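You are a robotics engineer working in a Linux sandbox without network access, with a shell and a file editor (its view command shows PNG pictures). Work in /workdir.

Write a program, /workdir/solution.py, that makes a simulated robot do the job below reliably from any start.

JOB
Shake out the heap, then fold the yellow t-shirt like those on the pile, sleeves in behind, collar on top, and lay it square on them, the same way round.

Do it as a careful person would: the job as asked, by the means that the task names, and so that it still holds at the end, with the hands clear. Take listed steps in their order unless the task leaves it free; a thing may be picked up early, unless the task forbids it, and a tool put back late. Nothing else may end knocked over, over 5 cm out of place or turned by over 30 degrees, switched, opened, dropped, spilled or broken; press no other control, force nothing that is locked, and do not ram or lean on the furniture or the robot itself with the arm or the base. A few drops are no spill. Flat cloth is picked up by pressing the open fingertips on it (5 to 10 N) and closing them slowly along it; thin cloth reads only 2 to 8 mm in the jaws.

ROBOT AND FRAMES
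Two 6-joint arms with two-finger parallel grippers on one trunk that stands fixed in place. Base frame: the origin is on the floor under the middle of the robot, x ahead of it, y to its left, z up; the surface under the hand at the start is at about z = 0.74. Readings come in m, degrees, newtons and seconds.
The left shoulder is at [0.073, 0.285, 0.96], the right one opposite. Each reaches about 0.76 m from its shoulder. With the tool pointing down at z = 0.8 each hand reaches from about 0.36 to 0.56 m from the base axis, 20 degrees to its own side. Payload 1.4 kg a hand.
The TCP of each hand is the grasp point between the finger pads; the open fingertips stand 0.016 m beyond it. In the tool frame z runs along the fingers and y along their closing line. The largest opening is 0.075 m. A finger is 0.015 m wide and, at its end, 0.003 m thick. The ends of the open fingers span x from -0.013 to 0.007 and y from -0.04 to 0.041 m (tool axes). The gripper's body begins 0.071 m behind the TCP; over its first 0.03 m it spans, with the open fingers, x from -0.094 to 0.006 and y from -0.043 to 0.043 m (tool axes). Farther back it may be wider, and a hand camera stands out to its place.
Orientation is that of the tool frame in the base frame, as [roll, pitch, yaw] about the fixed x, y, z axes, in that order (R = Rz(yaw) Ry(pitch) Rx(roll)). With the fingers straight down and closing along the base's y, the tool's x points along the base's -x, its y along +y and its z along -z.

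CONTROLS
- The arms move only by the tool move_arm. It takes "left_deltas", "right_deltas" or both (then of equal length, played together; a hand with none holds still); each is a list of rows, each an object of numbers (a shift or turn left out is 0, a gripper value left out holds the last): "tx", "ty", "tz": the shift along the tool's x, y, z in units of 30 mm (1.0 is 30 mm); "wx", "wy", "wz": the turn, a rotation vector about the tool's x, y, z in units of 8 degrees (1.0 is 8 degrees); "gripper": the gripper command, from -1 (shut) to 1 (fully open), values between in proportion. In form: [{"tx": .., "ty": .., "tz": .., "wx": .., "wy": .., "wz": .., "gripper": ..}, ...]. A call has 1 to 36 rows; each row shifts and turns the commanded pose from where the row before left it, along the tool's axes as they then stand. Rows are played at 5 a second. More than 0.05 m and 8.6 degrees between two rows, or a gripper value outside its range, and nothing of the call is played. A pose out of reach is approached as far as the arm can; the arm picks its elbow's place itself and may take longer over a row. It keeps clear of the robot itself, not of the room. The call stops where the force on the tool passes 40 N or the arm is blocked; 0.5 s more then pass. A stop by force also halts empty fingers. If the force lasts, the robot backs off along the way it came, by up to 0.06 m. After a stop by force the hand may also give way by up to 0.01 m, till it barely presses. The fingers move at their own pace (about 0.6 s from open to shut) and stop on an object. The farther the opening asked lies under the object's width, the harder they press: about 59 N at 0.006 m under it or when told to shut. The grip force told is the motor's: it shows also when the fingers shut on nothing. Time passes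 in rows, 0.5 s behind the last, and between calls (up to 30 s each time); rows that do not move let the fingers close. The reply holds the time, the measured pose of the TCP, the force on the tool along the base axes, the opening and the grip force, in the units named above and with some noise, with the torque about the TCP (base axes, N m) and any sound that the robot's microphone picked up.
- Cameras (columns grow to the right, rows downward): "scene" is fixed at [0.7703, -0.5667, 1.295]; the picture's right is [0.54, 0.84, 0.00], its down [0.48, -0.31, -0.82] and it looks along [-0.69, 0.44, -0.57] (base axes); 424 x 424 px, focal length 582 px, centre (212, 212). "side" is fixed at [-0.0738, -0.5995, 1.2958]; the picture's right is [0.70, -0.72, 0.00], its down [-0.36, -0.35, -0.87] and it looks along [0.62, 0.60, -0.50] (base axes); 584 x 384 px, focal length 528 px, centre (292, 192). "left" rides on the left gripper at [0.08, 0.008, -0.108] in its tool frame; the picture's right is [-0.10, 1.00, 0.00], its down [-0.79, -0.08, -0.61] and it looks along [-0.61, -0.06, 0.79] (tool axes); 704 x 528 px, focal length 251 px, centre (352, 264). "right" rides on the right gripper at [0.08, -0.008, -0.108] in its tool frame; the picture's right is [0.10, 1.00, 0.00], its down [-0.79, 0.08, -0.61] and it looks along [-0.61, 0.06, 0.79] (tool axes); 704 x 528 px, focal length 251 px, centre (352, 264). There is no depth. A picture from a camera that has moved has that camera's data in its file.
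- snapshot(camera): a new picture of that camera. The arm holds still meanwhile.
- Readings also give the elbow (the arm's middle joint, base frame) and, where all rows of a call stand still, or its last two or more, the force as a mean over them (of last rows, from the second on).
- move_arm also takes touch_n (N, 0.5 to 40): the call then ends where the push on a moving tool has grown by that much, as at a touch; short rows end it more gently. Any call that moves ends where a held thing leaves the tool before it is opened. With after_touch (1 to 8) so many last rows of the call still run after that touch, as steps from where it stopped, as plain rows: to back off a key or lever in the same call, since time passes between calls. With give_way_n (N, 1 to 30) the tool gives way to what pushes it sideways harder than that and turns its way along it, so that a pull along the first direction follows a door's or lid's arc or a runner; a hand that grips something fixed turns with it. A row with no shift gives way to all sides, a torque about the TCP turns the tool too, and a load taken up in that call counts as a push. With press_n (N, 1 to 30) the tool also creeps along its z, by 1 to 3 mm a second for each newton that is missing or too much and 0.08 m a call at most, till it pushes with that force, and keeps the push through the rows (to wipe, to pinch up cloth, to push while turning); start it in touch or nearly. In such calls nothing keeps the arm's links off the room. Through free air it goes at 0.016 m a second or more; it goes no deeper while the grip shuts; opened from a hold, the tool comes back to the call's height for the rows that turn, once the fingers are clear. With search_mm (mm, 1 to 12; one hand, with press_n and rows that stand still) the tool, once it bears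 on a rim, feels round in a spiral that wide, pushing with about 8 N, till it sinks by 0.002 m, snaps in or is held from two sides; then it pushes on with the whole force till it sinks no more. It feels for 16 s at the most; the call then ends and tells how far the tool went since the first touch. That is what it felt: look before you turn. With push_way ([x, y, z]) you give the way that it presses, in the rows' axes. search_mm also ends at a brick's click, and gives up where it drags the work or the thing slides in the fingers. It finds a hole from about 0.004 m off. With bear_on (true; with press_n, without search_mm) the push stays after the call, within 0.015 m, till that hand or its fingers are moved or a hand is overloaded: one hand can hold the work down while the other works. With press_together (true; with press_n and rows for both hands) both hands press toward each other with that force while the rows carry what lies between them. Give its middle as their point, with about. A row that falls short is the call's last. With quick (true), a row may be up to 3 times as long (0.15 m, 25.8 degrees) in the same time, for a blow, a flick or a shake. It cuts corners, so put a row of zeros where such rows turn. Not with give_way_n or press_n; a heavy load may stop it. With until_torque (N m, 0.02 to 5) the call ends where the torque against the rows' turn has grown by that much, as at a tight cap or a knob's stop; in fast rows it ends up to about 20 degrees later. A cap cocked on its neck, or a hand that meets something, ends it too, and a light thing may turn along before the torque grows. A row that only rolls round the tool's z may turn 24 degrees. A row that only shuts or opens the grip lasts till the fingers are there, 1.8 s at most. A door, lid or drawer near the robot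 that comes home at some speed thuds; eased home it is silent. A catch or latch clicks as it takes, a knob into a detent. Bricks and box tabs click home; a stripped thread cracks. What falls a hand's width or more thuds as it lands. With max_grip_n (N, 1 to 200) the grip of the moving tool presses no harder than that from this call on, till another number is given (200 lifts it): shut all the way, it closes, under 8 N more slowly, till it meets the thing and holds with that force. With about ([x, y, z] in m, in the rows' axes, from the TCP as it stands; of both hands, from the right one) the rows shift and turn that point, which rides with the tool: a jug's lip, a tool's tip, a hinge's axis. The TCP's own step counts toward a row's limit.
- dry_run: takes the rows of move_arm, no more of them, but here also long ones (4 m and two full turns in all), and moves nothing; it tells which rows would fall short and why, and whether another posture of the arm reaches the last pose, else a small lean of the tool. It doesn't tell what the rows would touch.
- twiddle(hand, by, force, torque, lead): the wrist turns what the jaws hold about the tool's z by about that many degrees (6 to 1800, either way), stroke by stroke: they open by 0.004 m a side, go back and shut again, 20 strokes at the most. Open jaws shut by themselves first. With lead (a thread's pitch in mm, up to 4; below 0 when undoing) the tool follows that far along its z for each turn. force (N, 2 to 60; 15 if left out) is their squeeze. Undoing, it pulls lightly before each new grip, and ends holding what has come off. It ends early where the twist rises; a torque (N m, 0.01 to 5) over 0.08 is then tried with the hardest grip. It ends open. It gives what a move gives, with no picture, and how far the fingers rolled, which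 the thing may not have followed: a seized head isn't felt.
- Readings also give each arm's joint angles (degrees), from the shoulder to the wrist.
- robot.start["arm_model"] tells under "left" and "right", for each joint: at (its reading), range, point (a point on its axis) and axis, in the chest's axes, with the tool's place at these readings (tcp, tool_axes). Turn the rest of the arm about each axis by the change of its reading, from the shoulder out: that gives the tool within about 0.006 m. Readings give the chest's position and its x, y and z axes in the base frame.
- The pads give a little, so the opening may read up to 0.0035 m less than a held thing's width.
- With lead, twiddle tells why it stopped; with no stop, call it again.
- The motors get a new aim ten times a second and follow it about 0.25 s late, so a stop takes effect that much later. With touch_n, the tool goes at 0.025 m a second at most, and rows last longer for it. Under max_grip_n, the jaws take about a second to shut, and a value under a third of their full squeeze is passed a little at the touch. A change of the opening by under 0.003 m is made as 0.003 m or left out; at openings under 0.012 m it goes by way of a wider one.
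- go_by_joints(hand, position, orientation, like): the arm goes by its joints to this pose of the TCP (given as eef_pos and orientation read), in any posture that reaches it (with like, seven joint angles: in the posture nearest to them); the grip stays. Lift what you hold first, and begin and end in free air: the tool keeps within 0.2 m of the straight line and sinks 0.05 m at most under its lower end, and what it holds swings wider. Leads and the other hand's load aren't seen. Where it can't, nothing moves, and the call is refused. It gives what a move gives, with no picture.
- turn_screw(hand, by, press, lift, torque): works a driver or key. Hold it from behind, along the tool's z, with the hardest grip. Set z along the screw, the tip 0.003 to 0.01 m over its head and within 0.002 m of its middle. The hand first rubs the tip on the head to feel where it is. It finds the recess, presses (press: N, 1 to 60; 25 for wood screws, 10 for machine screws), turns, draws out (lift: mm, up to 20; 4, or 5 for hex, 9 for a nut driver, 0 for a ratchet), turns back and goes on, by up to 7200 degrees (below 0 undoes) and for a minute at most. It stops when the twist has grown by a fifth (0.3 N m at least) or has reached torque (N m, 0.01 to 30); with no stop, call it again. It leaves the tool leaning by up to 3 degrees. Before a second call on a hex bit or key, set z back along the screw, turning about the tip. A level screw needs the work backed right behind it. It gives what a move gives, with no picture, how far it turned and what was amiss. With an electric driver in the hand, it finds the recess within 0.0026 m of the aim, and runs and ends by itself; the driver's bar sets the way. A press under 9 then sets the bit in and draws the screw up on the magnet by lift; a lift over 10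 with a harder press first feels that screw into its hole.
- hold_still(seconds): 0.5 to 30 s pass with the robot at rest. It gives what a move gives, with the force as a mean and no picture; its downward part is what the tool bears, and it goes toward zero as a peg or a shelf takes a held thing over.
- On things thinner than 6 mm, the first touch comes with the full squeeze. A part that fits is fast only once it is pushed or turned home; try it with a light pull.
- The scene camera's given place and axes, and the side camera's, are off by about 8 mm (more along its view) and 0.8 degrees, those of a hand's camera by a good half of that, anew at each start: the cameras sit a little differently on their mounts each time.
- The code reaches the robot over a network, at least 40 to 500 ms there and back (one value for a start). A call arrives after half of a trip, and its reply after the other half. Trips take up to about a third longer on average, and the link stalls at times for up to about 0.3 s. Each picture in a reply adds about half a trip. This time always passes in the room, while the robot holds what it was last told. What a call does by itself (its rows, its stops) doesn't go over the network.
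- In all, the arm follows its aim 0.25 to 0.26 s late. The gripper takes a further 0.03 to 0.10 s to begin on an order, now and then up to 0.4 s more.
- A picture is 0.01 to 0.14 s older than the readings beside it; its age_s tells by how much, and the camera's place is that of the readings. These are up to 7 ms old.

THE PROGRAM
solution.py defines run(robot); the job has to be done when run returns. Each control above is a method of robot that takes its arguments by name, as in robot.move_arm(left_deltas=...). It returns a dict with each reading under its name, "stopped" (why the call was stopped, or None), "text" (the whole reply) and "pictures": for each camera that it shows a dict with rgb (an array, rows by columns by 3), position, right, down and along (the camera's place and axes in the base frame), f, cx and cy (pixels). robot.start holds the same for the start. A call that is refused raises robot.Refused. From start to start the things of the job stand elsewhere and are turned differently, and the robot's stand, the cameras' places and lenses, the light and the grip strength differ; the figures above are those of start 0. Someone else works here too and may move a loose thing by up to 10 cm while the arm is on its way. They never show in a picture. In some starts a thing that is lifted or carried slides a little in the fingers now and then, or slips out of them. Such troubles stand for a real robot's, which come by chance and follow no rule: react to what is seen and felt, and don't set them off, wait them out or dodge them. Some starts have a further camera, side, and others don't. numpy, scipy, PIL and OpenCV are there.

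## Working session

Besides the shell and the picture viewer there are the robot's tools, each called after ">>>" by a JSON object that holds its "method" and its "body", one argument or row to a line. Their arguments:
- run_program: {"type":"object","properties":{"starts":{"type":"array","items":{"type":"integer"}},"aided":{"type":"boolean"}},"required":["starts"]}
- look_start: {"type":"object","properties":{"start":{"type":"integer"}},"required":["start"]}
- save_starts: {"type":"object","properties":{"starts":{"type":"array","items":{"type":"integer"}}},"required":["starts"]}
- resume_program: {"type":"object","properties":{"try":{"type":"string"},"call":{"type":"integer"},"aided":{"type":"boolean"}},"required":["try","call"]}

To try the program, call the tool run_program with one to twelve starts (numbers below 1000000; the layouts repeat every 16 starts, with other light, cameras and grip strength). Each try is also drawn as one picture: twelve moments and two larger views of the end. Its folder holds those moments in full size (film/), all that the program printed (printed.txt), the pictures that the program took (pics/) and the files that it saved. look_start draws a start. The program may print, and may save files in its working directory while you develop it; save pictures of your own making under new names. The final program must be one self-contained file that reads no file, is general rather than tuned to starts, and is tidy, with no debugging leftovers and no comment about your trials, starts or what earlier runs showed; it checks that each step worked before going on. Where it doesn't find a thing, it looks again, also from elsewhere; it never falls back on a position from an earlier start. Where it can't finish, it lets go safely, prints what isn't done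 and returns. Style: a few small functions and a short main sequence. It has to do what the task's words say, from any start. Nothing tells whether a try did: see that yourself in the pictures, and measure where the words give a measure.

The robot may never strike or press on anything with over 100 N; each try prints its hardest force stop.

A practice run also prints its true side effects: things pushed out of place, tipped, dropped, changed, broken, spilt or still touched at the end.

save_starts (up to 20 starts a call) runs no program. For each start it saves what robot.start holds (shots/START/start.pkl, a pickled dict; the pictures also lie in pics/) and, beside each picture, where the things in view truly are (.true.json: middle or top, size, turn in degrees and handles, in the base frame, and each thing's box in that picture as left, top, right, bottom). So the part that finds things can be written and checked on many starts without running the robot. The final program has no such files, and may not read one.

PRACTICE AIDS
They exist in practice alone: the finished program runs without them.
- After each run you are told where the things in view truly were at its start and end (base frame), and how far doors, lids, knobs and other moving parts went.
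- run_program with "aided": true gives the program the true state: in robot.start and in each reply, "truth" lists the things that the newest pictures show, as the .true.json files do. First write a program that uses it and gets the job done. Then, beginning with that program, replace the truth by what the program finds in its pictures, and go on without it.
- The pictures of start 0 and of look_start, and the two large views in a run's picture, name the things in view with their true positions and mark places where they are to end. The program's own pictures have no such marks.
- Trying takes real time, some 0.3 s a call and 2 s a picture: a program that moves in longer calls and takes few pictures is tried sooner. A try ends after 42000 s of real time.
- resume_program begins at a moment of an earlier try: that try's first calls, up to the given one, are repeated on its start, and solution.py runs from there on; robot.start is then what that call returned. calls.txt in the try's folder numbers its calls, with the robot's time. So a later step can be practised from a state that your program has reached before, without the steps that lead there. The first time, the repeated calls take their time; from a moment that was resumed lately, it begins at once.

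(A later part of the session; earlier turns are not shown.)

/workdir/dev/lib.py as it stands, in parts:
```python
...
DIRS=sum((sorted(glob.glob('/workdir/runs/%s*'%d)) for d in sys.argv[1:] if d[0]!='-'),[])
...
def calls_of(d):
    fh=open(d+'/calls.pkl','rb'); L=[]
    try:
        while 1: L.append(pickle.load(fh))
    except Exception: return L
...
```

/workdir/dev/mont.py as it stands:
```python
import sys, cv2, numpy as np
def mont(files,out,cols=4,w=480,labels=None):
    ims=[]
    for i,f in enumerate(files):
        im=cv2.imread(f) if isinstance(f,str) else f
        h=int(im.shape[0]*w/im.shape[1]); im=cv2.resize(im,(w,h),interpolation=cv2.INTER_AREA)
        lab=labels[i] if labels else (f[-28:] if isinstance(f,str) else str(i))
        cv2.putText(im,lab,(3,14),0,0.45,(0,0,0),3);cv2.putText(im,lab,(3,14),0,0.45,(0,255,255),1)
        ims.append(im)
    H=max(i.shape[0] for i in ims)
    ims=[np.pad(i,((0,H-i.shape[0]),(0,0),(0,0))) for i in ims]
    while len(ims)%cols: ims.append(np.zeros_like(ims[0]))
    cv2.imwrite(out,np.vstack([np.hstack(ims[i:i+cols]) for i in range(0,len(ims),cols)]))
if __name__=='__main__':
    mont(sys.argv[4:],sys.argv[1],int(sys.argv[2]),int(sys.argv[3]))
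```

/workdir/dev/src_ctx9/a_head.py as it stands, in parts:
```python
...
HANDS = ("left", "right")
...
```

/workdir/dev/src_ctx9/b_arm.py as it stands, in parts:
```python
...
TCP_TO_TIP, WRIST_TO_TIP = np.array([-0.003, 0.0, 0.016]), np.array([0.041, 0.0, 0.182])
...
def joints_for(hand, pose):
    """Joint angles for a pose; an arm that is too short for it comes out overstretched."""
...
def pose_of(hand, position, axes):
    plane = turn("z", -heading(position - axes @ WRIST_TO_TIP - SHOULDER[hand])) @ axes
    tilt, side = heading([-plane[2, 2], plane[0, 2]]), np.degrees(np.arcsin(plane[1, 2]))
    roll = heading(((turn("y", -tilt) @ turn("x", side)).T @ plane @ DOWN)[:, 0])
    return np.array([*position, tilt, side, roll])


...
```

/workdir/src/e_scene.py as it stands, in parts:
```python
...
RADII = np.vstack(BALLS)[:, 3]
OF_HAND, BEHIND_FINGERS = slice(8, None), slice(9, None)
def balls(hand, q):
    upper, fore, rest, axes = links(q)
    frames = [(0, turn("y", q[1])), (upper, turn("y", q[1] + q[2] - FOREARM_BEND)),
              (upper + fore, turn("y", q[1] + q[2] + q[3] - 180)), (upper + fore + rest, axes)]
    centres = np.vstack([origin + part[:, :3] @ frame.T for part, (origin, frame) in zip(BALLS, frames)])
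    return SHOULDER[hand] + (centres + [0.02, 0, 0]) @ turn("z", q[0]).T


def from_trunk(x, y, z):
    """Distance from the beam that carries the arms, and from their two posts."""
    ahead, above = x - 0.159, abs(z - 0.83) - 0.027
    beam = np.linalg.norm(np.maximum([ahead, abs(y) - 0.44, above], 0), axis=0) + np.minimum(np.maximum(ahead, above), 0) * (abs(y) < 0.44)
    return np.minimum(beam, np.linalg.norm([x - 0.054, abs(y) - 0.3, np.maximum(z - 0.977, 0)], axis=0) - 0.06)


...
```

View /workdir/dev/m1.png

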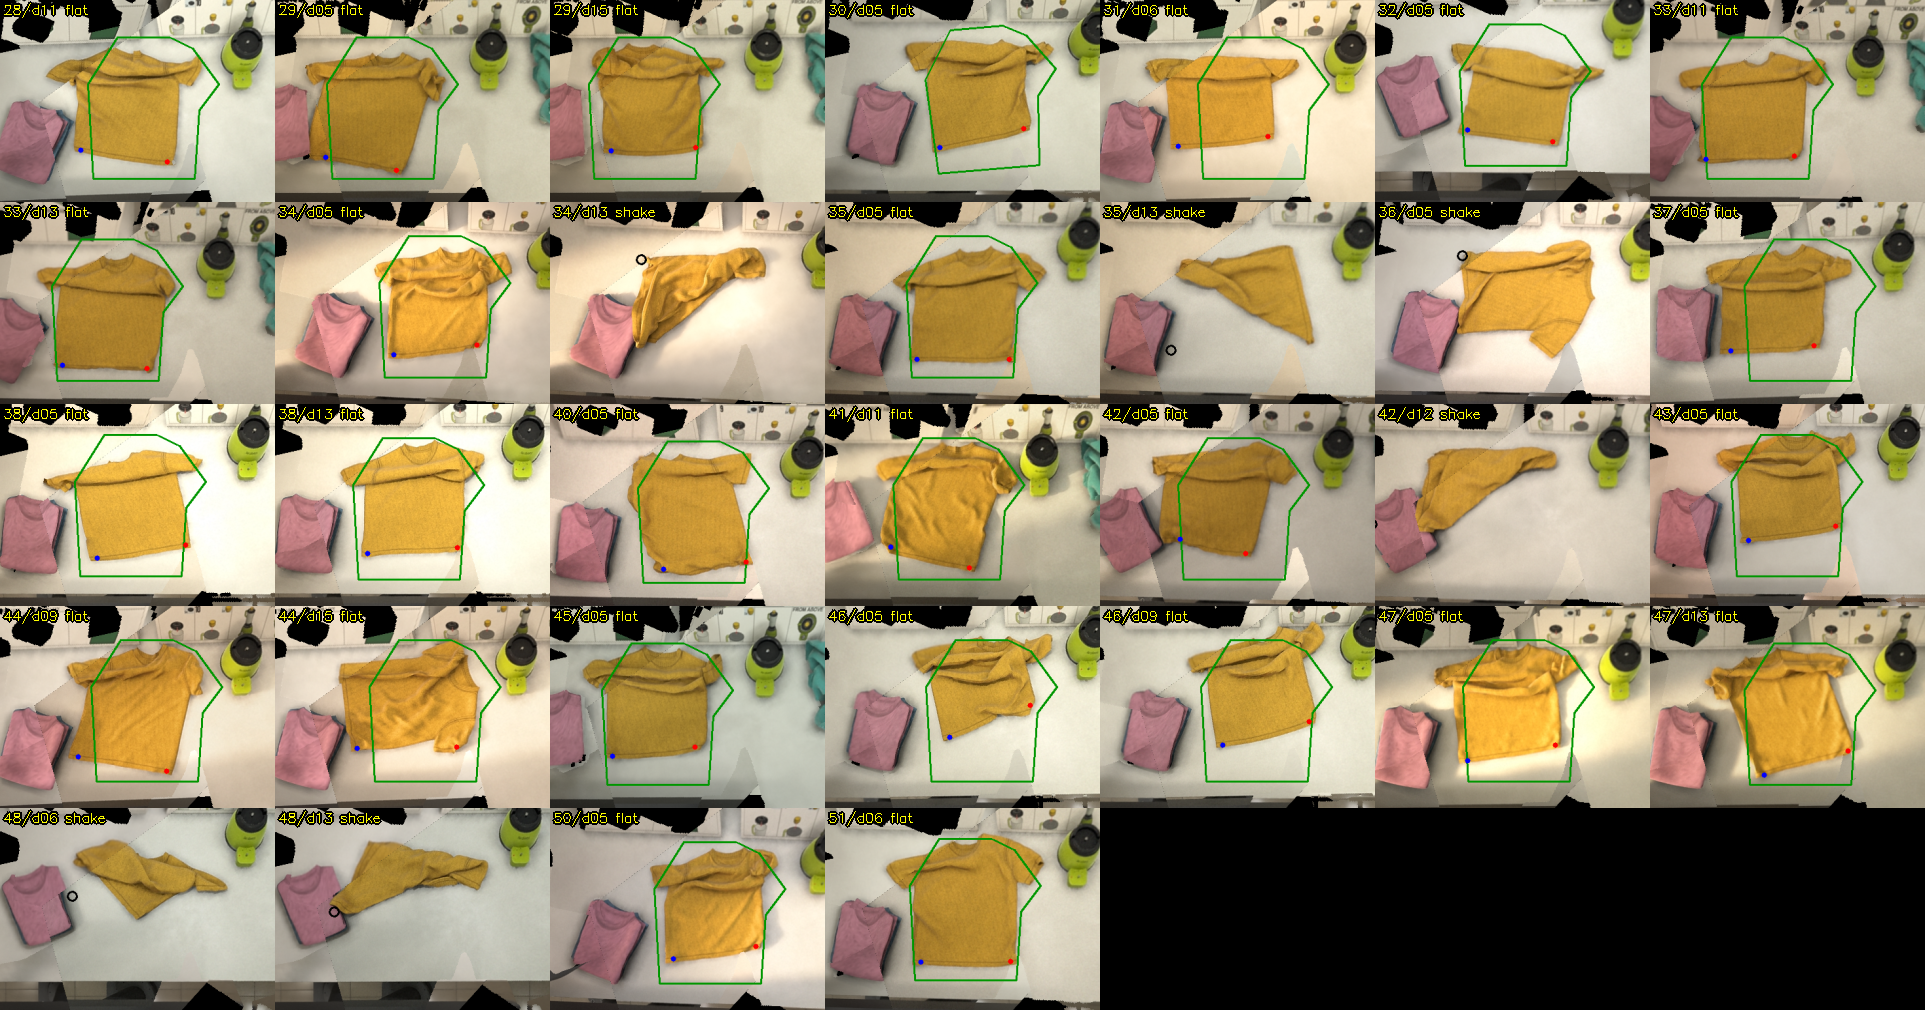

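```bash
cd /workdir && export OMP_NUM_THREADS=1 OPENBLAS_NUM_THREADS=1; python3 dev/dry2.py runs/040_start{28,31,33,34,36,37}*/d*after_flat.pkl runs/043_start{44,45,46,47,50,51}*/d*after_flat.pkl | sed -E 's/area.*stray \S+//; s/neckline \[[^]]*\]//g' | cut -c1-220
```

```text
040 28/d12 flat    cost 0.034 (0.014, 'trunk1-6', 'call', 2, [0.21, -0.11, 0.72, -15.79, -18.09, 51.45], [0.19, -0.33, 0.72, -25.12, -1.4, 3.0]) 
040 31/d07 sides   own (-0.005+0.002j) cost 0.007 (0.017, 'trunk0-6', 'call', 3, [0.22, -0.16, 0.71, -5.13, -17.54, 71.87], [0.58, -0.18, 0.71, 25.6, -5.44, -11.54]) 
040 33/d12 flat   own (-0.023-0.037j) strained False [0.214+0.052j 0.211-0.21j ] 0.732 262 4.6 cost 0.042  Interrupted('out of reach')
040 33/d15 sides   own (-0.02+0.007j) cost 0.025  
040 34/d06 flat   own (-0.009-0.028j) cost 0.014 (0.016, 'trunk0-6', 'call', 2, [0.21, -0.16, 0.71, -8.04, -17.47, 70.72], [0.23, -0.4, 0.72, -18.77, -7.87, 23.95]) 
040 36/d09 sleeves    own (0.005+0.02j) cost 0.006  
040 37/d06 sides   own (0.003-0.035j) cost 0.017 (0.018, 'trunk0-6', 'call', 3, [0.22, -0.17, 0.71, -4.71, -17.65, 73.2], [0.57, -0.21, 0.71, 29.99, -6.49, -11.38]) 
043 44/d10 flat     own (-0.028-0.055j) cost 0.036  
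043 45/d06 flat    own (-0.032-0.036j) cost 0.039  
043 46/d10 sides   own (0.003-0.022j) cost 0.002  
043 47/d06 flat   own (-0.036-0.003j) cost 0.041  
043 47/d14 flat   own (-0.019+0.038j) cost 0.027  
043 50/d06 flat   own (-0.013-0.029j) cost 0.015 (0.018, 'trunk0-6', 'call', 2, [0.21, -0.17, 0.71, -6.64, -18.52, 75.76], [0.23, -0.42, 0.72, -17.76, -8.88, 28.13]) 
043 50/d15 shake    
043 51/d05 flat   own (-0.041+0.01j) cost 0.001 (0.013, 'trunk0-6', 'call', 2, [0.2, -0.08, 0.72, -14.91, -19.08, 54.43], [0.19, -0.35, 0.72, -24.6, -4.95, 11.54]) 
043 51/d07 sides   own (0.003-0.008j) cost 0.001  
```

View /workdir/dev/m1.png

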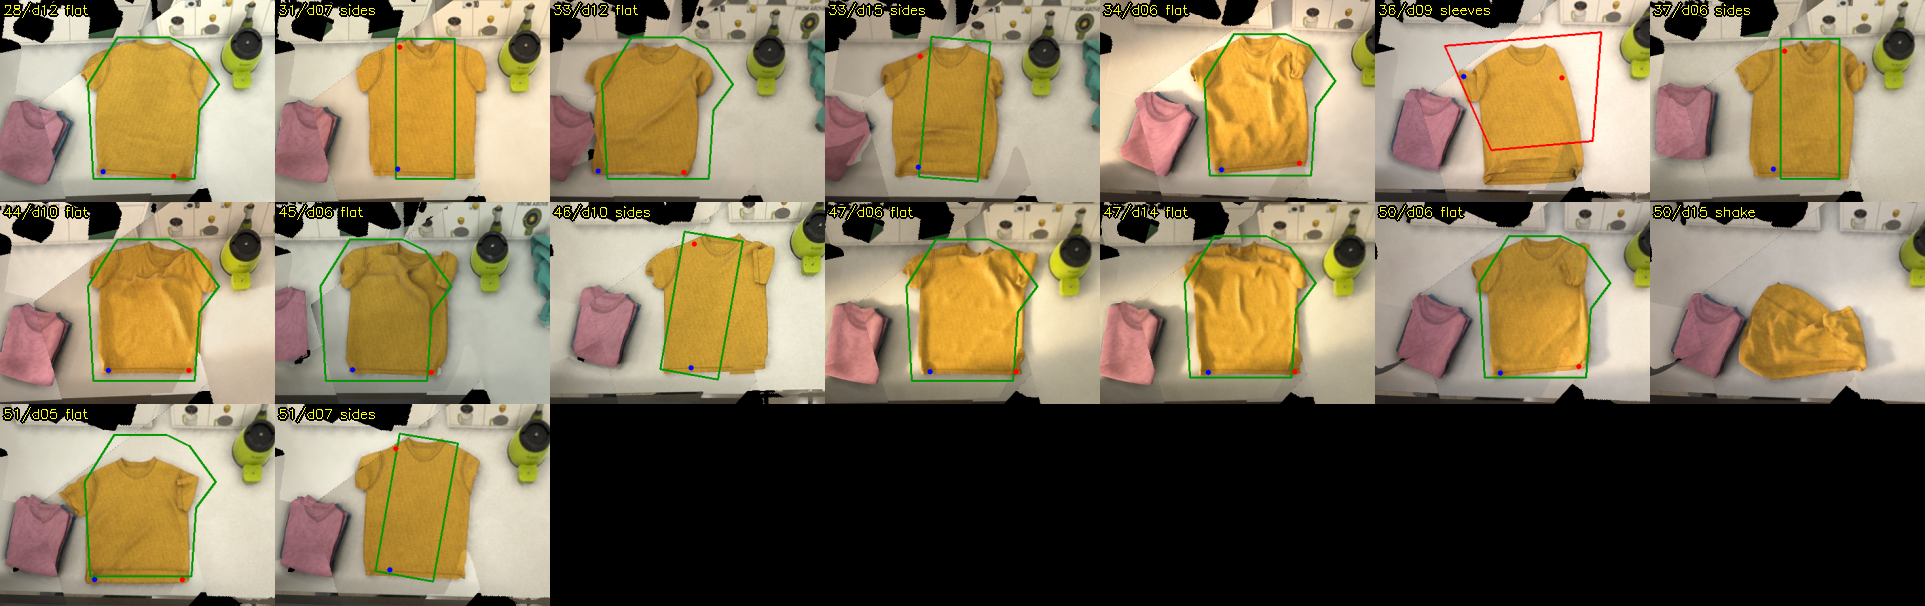

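```bash
cd /workdir && cat > dev/trunk.py <<'EOF'
from lib import *
out=[]
for d in DIRS:
    for c in calls_of(d):
        if c[1]!='move_arm' or len(c)<6: continue
        for h in HANDS:
            p,A=c[4][h]; p=p-A@TCP_TO_TIP; best=(9,)
            for w in c[2][h+'_deltas'][::-1]:
                if p[0]<.3 and p[2]<.9:
                    P=pose_of(h,p+A@TCP_TO_TIP,A); g=from_trunk(*balls(h,joints_for(h,P))[OF_HAND].T)-RADII[OF_HAND]; best=min(best,(round(float(g.min()),4),int(g.argmin()),P.round(2).tolist()))
                A=A@Rotation.from_rotvec(np.array([w['wx'],w['wy'],w['wz']])*8,degrees=True).as_matrix().T; p=p-A@np.array([w['tx'],w['ty'],w['tz']])*.03
            if best[0]<.03 and len(c[2][h+'_deltas'])<36: out.append((best,d[14:],c[0],h,str(c[3]['stopped'])[:60],[l[:150] for l in c[3]['text'].splitlines() if 'out of reach' in l]))
for o in sorted(out)[:14]: print(*o)
print([ (o[0],o[1],o[4:]) for o in sorted(out) if o[5] or o[4]!='None'][:6])
EOF
python3 dev/trunk.py 011 025 040 043
```

```text
(0.0015, 3, [0.21, -0.11, 0.73, 12.34, 39.05, 70.03]) 011_start4 98 right stopped in row 7 (right hand): the force on the tool passed  []
(0.0017, 3, [0.2, -0.12, 0.73, -18.47, 37.73, 117.67]) 011_start4 64 right None []
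(0.0017, 3, [0.2, -0.12, 0.73, -18.47, 37.73, 117.67]) 011_start4 65 right None []
(0.0093, 4, [0.22, -0.27, 0.73, 34.42, -8.03, -13.39]) 011_start0 136 left None ["left hand out of reach, approached as far as the arm can: row 25 (row 25: the arm would meet the robot's body; short by 0.004 m and 0.0 degrees)"]
(0.0096, 4, [0.22, -0.27, 0.73, 23.73, -5.75, -14.77]) 011_start0 148 left None ["left hand out of reach, approached as far as the arm can: row 27 (row 27: the arm would meet the robot's body; short by 0.02 m and 4.0 degrees)", 'right hand out of reach, approached as far as the arm can: row 27 (row 27: the arm would meet the other arm; short by 0.022 m and 4.0 degrees)']
(0.0098, 4, [0.22, -0.27, 0.73, 23.25, -5.56, -14.84]) 011_start0 142 left None ["left hand out of reach, approached as far as the arm can: row 25 (row 25: the arm would meet the robot's body; short by 0.011 m and 2.0 degrees)", 'right hand out of reach, approached as far as the arm can: row 25 (row 25: the arm would meet the other arm; short by 0.013 m and 2.0 degrees)']
(0.0099, 6, [0.23, -0.11, 0.75, 14.57, -11.16, 64.09]) 011_start0 127 left None []
(0.01, 1, [0.21, -0.07, 0.77, 21.65, 38.59, 46.9]) 011_start5 91 right None []
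(0.0109, 6, [0.21, -0.4, 0.73, -16.44, 0.34, 2.02]) 011_start2 154 right None []
(0.0116, 6, [0.22, 0.06, 0.75, -2.13, 6.41, 31.18]) 011_start1 56 left None []
(0.0117, 4, [0.21, -0.12, 0.75, -9.51, -5.6, -23.71]) 011_start0 98 left None []
(0.0117, 4, [0.21, -0.12, 0.76, -9.51, -5.6, -23.71]) 011_start0 99 left None []
(0.0118, 6, [0.28, -0.47, 0.75, 9.77, 19.23, 33.96]) 011_start5 73 right None []
(0.0118, 6, [0.28, -0.47, 0.76, 9.77, 19.23, 33.96]) 011_start5 74 right None []
[((0.0015, 3, [0.21, -0.11, 0.73, 12.34, 39.05, 70.03]), '011_start4', ('stopped in row 7 (right hand): the force on the tool passed ', [])), ((0.0093, 4, [0.22, -0.27, 0.73, 34.42, -8.03, -13.39]), '011_start0', ('None', ["left hand out of reach, approached as far as the arm can: row 25 (row 25: the arm would meet the robot's body; short by 0.004 m and 0.0 degrees)"])), ((0.0096, 4, [0.22, -0.27, 0.73, 23.73, -5.75, -14.77]), '011_start0', ('None', ["left hand out of reach, approached as far as the arm can: row 27 (row 27: the arm would meet the robot's body; short by 0.02 m and 4.0 degrees)", 'right hand out of reach, approached as far as the arm can: row 27 (row 27: the arm would meet the other arm; short by 0.022 m and 4.0 degrees)'])), ((0.0098, 4, [0.22, -0.27, 0.73, 23.25, -5.56, -14.84]), '011_start0', ('None', ["left hand out of reach, approached as far as the arm can: row 25 (row 25: the arm would meet the robot's body; short by 0.011 m and 2.0 degrees)", 'right hand out of reach, approached as far as the arm can: row 25 (row 25: the arm would meet the other arm; short by 0.013 m and 2.0 degrees)'])), ((0.0244, 6, [0.24, -0.24, 0.74, 5.36, 4.51, 47.27]), '040_start33', ('stopped in row 5 (left hand): the arm was blocked (arm near ', [])), ((0.0283, 0, [0.21, -0.13, 0.84, -1.97, -5.34, 64.02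]), '011_start6', ('None', ['left hand out of reach, approached as far as the arm can: row 7 (row 7: the arm would meet the other arm; short by 0.019 m and 2.0 degrees)']))]
```

```bash
cd /workdir && ls && wc -l src/* && cat mk.sh
```

```text
calls.pkl
dev
log.txt
mk.sh
old
pics
runs
shots
solution.py
src
start0
   16 src/a_head.py
  205 src/b_arm.py
   80 src/c_calib.py
  164 src/d_see.py
  204 src/e_scene.py
  184 src/f_handle.py
  251 src/g_job.py
 1104 total
#!/bin/sh
cd /workdir; cat src/[a-g]_*.py dev/dbg.py dev/$1.py > solution.py
```

```bash
cd /workdir && cat src/a_head.py src/b_*.py
```

```text
"""Shake out a crumpled t-shirt, fold it and lay it on the pile of folded ones."""
import itertools
from collections import namedtuple

import cv2
import numpy as np
from scipy.ndimage import distance_transform_edt, map_coordinates
from scipy.optimize import least_squares
from scipy.spatial import cKDTree
from scipy.spatial.transform import Rotation

cv2.setNumThreads(1)

HANDS = ("left", "right")
TABLE = 0.74
WIDE_OPEN = 0.075


# ---------------------------------------------------------------- the arms
# A pose is [x, y, z, tilt, side, roll]: the point between the fingertips, the outward tilt
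# of the hand in the plane of its arm, and the angles of the last two joints.

SHOULDER = {"left": np.array([0.06, 0.3, 0.96]), "right": np.array([0.06, -0.3, 0.96])}
DOWN = np.diag([-1.0, 1.0, -1.0])
UPPER_ARM, FOREARM, FOREARM_BEND = 0.264, 0.2522, 13.76
TCP_TO_TIP, WRIST_TO_TIP = np.array([-0.003, 0.0, 0.016]), np.array([0.041, 0.0, 0.182])
JOINT_LOW = np.array([-140, -80, 35, -83, -80, -113])
JOINT_HIGH = np.array([140, 112, 165, 83, 80, 113])


def turn(axis, degrees):
    c, s = np.cos(np.radians(degrees)), np.sin(np.radians(degrees))
    return np.array({"x": [[1, 0, 0], [0, c, -s], [0, s, c]],
                     "y": [[c, 0, s], [0, 1, 0], [-s, 0, c]],
                     "z": [[c, -s, 0], [s, c, 0], [0, 0, 1]]}[axis])


def heading(v):
    return np.degrees(np.arctan2(v[1], v[0]))


def links(q):
    """Upper arm, forearm and hand as vectors in the arm's plane, and the tool's axes."""
    wrist = turn("y", q[1] + q[2] + q[3] - 180)
    axes = wrist @ turn("x", q[4]) @ turn("z", q[5]) @ DOWN
    return (turn("y", q[1])[:, 2] * UPPER_ARM, turn("y", q[1] + q[2] - FOREARM_BEND)[:, 2] * FOREARM,
            axes @ WRIST_TO_TIP - 0.074 * wrist[:, 2], axes)


def tool_at(hand, q):
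    upper, fore, rest, axes = links(q)
    plane = turn("z", q[0])
    return SHOULDER[hand] + plane @ (upper + fore + rest + [0.02, 0, 0]), plane @ axes


def sag(q):
    """How far the joints give under the arm's weight, in degrees."""
    upper, fore, rest = (v[0] for v in links(q)[:3])
    return np.array([0, 1.05 * upper + 0.67 * fore + 0.3 * rest, 0.67 * fore + 0.3 * rest, 1.6 * rest, 0, 0])


def joints_for(hand, pose):
    """Joint angles for a pose; an arm that is too short for it comes out overstretched."""
    tilt, side, roll = pose[3:]
    rest = links([0, 0, 0, 180 - tilt, side, roll])[2]
    x, y, z = pose[:3] - SHOULDER[hand]
    out = np.sqrt(max(x * x + y * y - rest[1] ** 2, 1e-6))
    r, z = out - 0.02 - rest[0], z - rest[2]
    straight = (r * r + z * z - UPPER_ARM ** 2 - FOREARM ** 2) / (2 * UPPER_ARM * FOREARM)
    elbow = np.arccos(np.clip(straight, -1, 1)) - max(straight - 1, 0)
    q1 = heading([z, r]) - heading([UPPER_ARM + FOREARM * np.cos(elbow), FOREARM * np.sin(elbow)])
    q2 = np.degrees(elbow) + FOREARM_BEND
    return np.array([heading([x, y]) - heading([out, rest[1]]), q1, q2, 180 - tilt - q1 - q2, side, roll])


def pose_of(hand, position, axes):
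    plane = turn("z", -heading(position - axes @ WRIST_TO_TIP - SHOULDER[hand])) @ axes
    tilt, side = heading([-plane[2, 2], plane[0, 2]]), np.degrees(np.arcsin(plane[1, 2]))
    roll = heading(((turn("y", -tilt) @ turn("x", side)).T @ plane @ DOWN)[:, 0])
    return np.array([*position, tilt, side, roll])


def in_reach(hand, pose):
    q = joints_for(hand, pose)
    return bool(np.all((q > JOINT_LOW) & (q < JOINT_HIGH)))


def within_reach(hand, pose):
    """The pose, with the hand tilted just as far as the arm needs."""
    tilted = (pose + np.array([0, 0, 0, more, 0, 0]) for more in sorted(range(-30, 50), key=abs))
    return next((one for one in tilted if in_reach(hand, one)), np.array(pose, float))


View = namedtuple("View", "rgb place axes f centre")


class Interrupted(Exception):
    """A move was stopped, or a step did not have its effect."""


class Empty(Interrupted):
    """The cloth is not in the fingers."""


class Rig:
    """The robot, moved and read in true coordinates."""

    def __init__(self, robot):
        self.robot, self.reading = robot, robot.start
        self.errors = {hand: np.zeros(12) for hand in HANDS}   # joint zeros, camera shift, camera turn
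        self.opening = dict.fromkeys(HANDS, WIDE_OPEN)
        self.mount, self.adrift = {}, False
        self.take_over()

    def read_tool(self, hand):
        axes = Rotation.from_euler("xyz", self.reading[hand + "_orientation"], degrees=True).as_matrix()
        return self.reading[hand + "_eef_pos"] + axes @ TCP_TO_TIP, axes

    def read_joints(self, hand):
        return joints_for(hand, pose_of(hand, *self.read_tool(hand)))

    def true_tool(self, hand):
        q = self.read_joints(hand)
        return tool_at(hand, q + sag(q) + self.errors[hand][:6])

    def width(self, hand):
        return self.reading[hand + "_gripper_width"]

    def take_over(self):
        """Go on from where the hands have got to."""
        self.command = {hand: self.read_tool(hand) for hand in HANDS}
        self.pose = {hand: pose_of(hand, *self.true_tool(hand)) for hand in HANDS}

    def anchor(self):
        """A stop leaves the commanded poses in doubt; set them to those that are read."""
        self.wait(0.5)
        self.take_over()
        self.adrift = False
        for hand in HANDS:
            try:
                self.robot.go_by_joints(hand=hand, position=self.reading[hand + "_eef_pos"], like=self.reading[hand + "_joint angles"],
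                                        orientation=self.reading[hand + "_orientation"])
            except self.robot.Refused as refusal:
                LOG(self, 'anchor refused', refusal)
                self.adrift = True

    def interrupt(self, reason):
        self.anchor()
        raise Interrupted(reason)

    def as_read(self, hand, q):
        return q - sag(q) - self.errors[hand][:6]

    def command_for(self, hand, pose):
        return tool_at(hand, self.as_read(hand, joints_for(hand, within_reach(hand, pose))))

    def rows_to(self, step, quick):
        """Rows for one step, for both hands, as many as its speed and the robot's limits ask for."""
        goal = {hand: within_reach(hand, step[hand]) if hand in step else self.pose[hand] for hand in HANDS}
        opening = {hand: step.get(hand + "_opening", self.opening[hand]) for hand in HANDS}
        farthest = max(np.linalg.norm(goal[hand][:3] - self.pose[hand][:3]) for hand in HANDS)
        least = max(step.get("rows", 1), int(np.ceil(farthest / (0.2 * step.get("speed", 0.7 if quick else 0.24)))))
        for count in range(least, least + 40):
            rows, ends, fits = {hand: [] for hand in HANDS}, dict(self.command), True
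            for hand, part in itertools.product(HANDS, np.arange(1, count + 1) / count):
                here, axes = ends[hand]
                if hand in step:
                    ends[hand] = self.command_for(hand, self.pose[hand] + part * (goal[hand] - self.pose[hand]))
                shift = (axes.T @ (ends[hand][0] - ends[hand][1] @ TCP_TO_TIP - here) + TCP_TO_TIP) / 0.03
                spin = Rotation.from_matrix(axes.T @ ends[hand][1]).as_rotvec(degrees=True) / 8
                grip = (self.opening[hand] + part * (opening[hand] - self.opening[hand])) / 0.0375 - 1
                if "rows" not in step:
                    grip = opening[hand] / 0.0375 - 1
                fits &= max(np.linalg.norm(shift) / 1.65, np.linalg.norm(spin) / 1.06) < (3 if quick else 1)
                rows[hand].append(dict(zip(("tx", "ty", "tz", "wx", "wy", "wz", "gripper"),
                                           map(float, [*shift, *spin, np.clip(grip, -1, 1)]))))
            if fits:
                self.command, self.pose, self.opening = ends, goal, opening
                return rows
        raise Interrupted("no smooth way to that pose")

    def move(self, *steps, quick=False):
        """Play steps such as dict(left=pose, right_opening=0.04, speed=0.1) one after the other."""
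        if self.adrift:
            self.anchor()
        parts = [self.rows_to(step, quick) for step in steps]
        rows = {hand: sum((part[hand] for part in parts), []) for hand in HANDS}
        for first in range(0, len(rows["left"]), 36):
            self.reading = self.robot.move_arm(**{hand + "_deltas": rows[hand][first:first + 36] for hand in HANDS},
                                               **({"quick": True} if quick else {}))
            short = [line for line in self.reading["text"].splitlines() if "out of reach" in line]
            if self.reading["stopped"] or short:
                self.interrupt(self.reading["stopped"] or short[0])
        if max(np.linalg.norm(self.read_tool(hand)[0] - self.command[hand][0]) for hand in HANDS) > 0.045:
            self.interrupt("a hand did not get to its place")

    def wait(self, seconds):
        self.reading = self.robot.hold_still(seconds=seconds)

    def snapshot(self, hand):
        """A picture with the joint angles and the camera's nominal place on the hand."""
        picture = self.robot.snapshot(camera=hand)["pictures"][hand]
        position, axes = self.read_tool(hand)
        if hand not in self.mount:
            camera = np.stack([picture[key] for key in ("right", "down", "along")], 1)
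            self.mount[hand] = axes.T @ (picture["position"] - position), Rotation.from_matrix(axes.T @ camera).as_matrix()
        return hand, self.read_joints(hand), picture

    def camera(self, hand, q, errors):
        position, axes = tool_at(hand, q + sag(q) + errors[:6])
        place, camera = self.mount[hand]
        return (position + axes @ (place + errors[6:9]),
                axes @ Rotation.from_rotvec(errors[9:], degrees=True).as_matrix() @ camera)

    def view(self, shot):
        hand, q, picture = shot
        return View(picture["rgb"], *self.camera(hand, q, self.errors[hand]), picture["f"],
                    np.array([picture["cx"], picture["cy"]]) - 0.5)

    def see(self, hand):
        return self.view(self.snapshot(hand))
```

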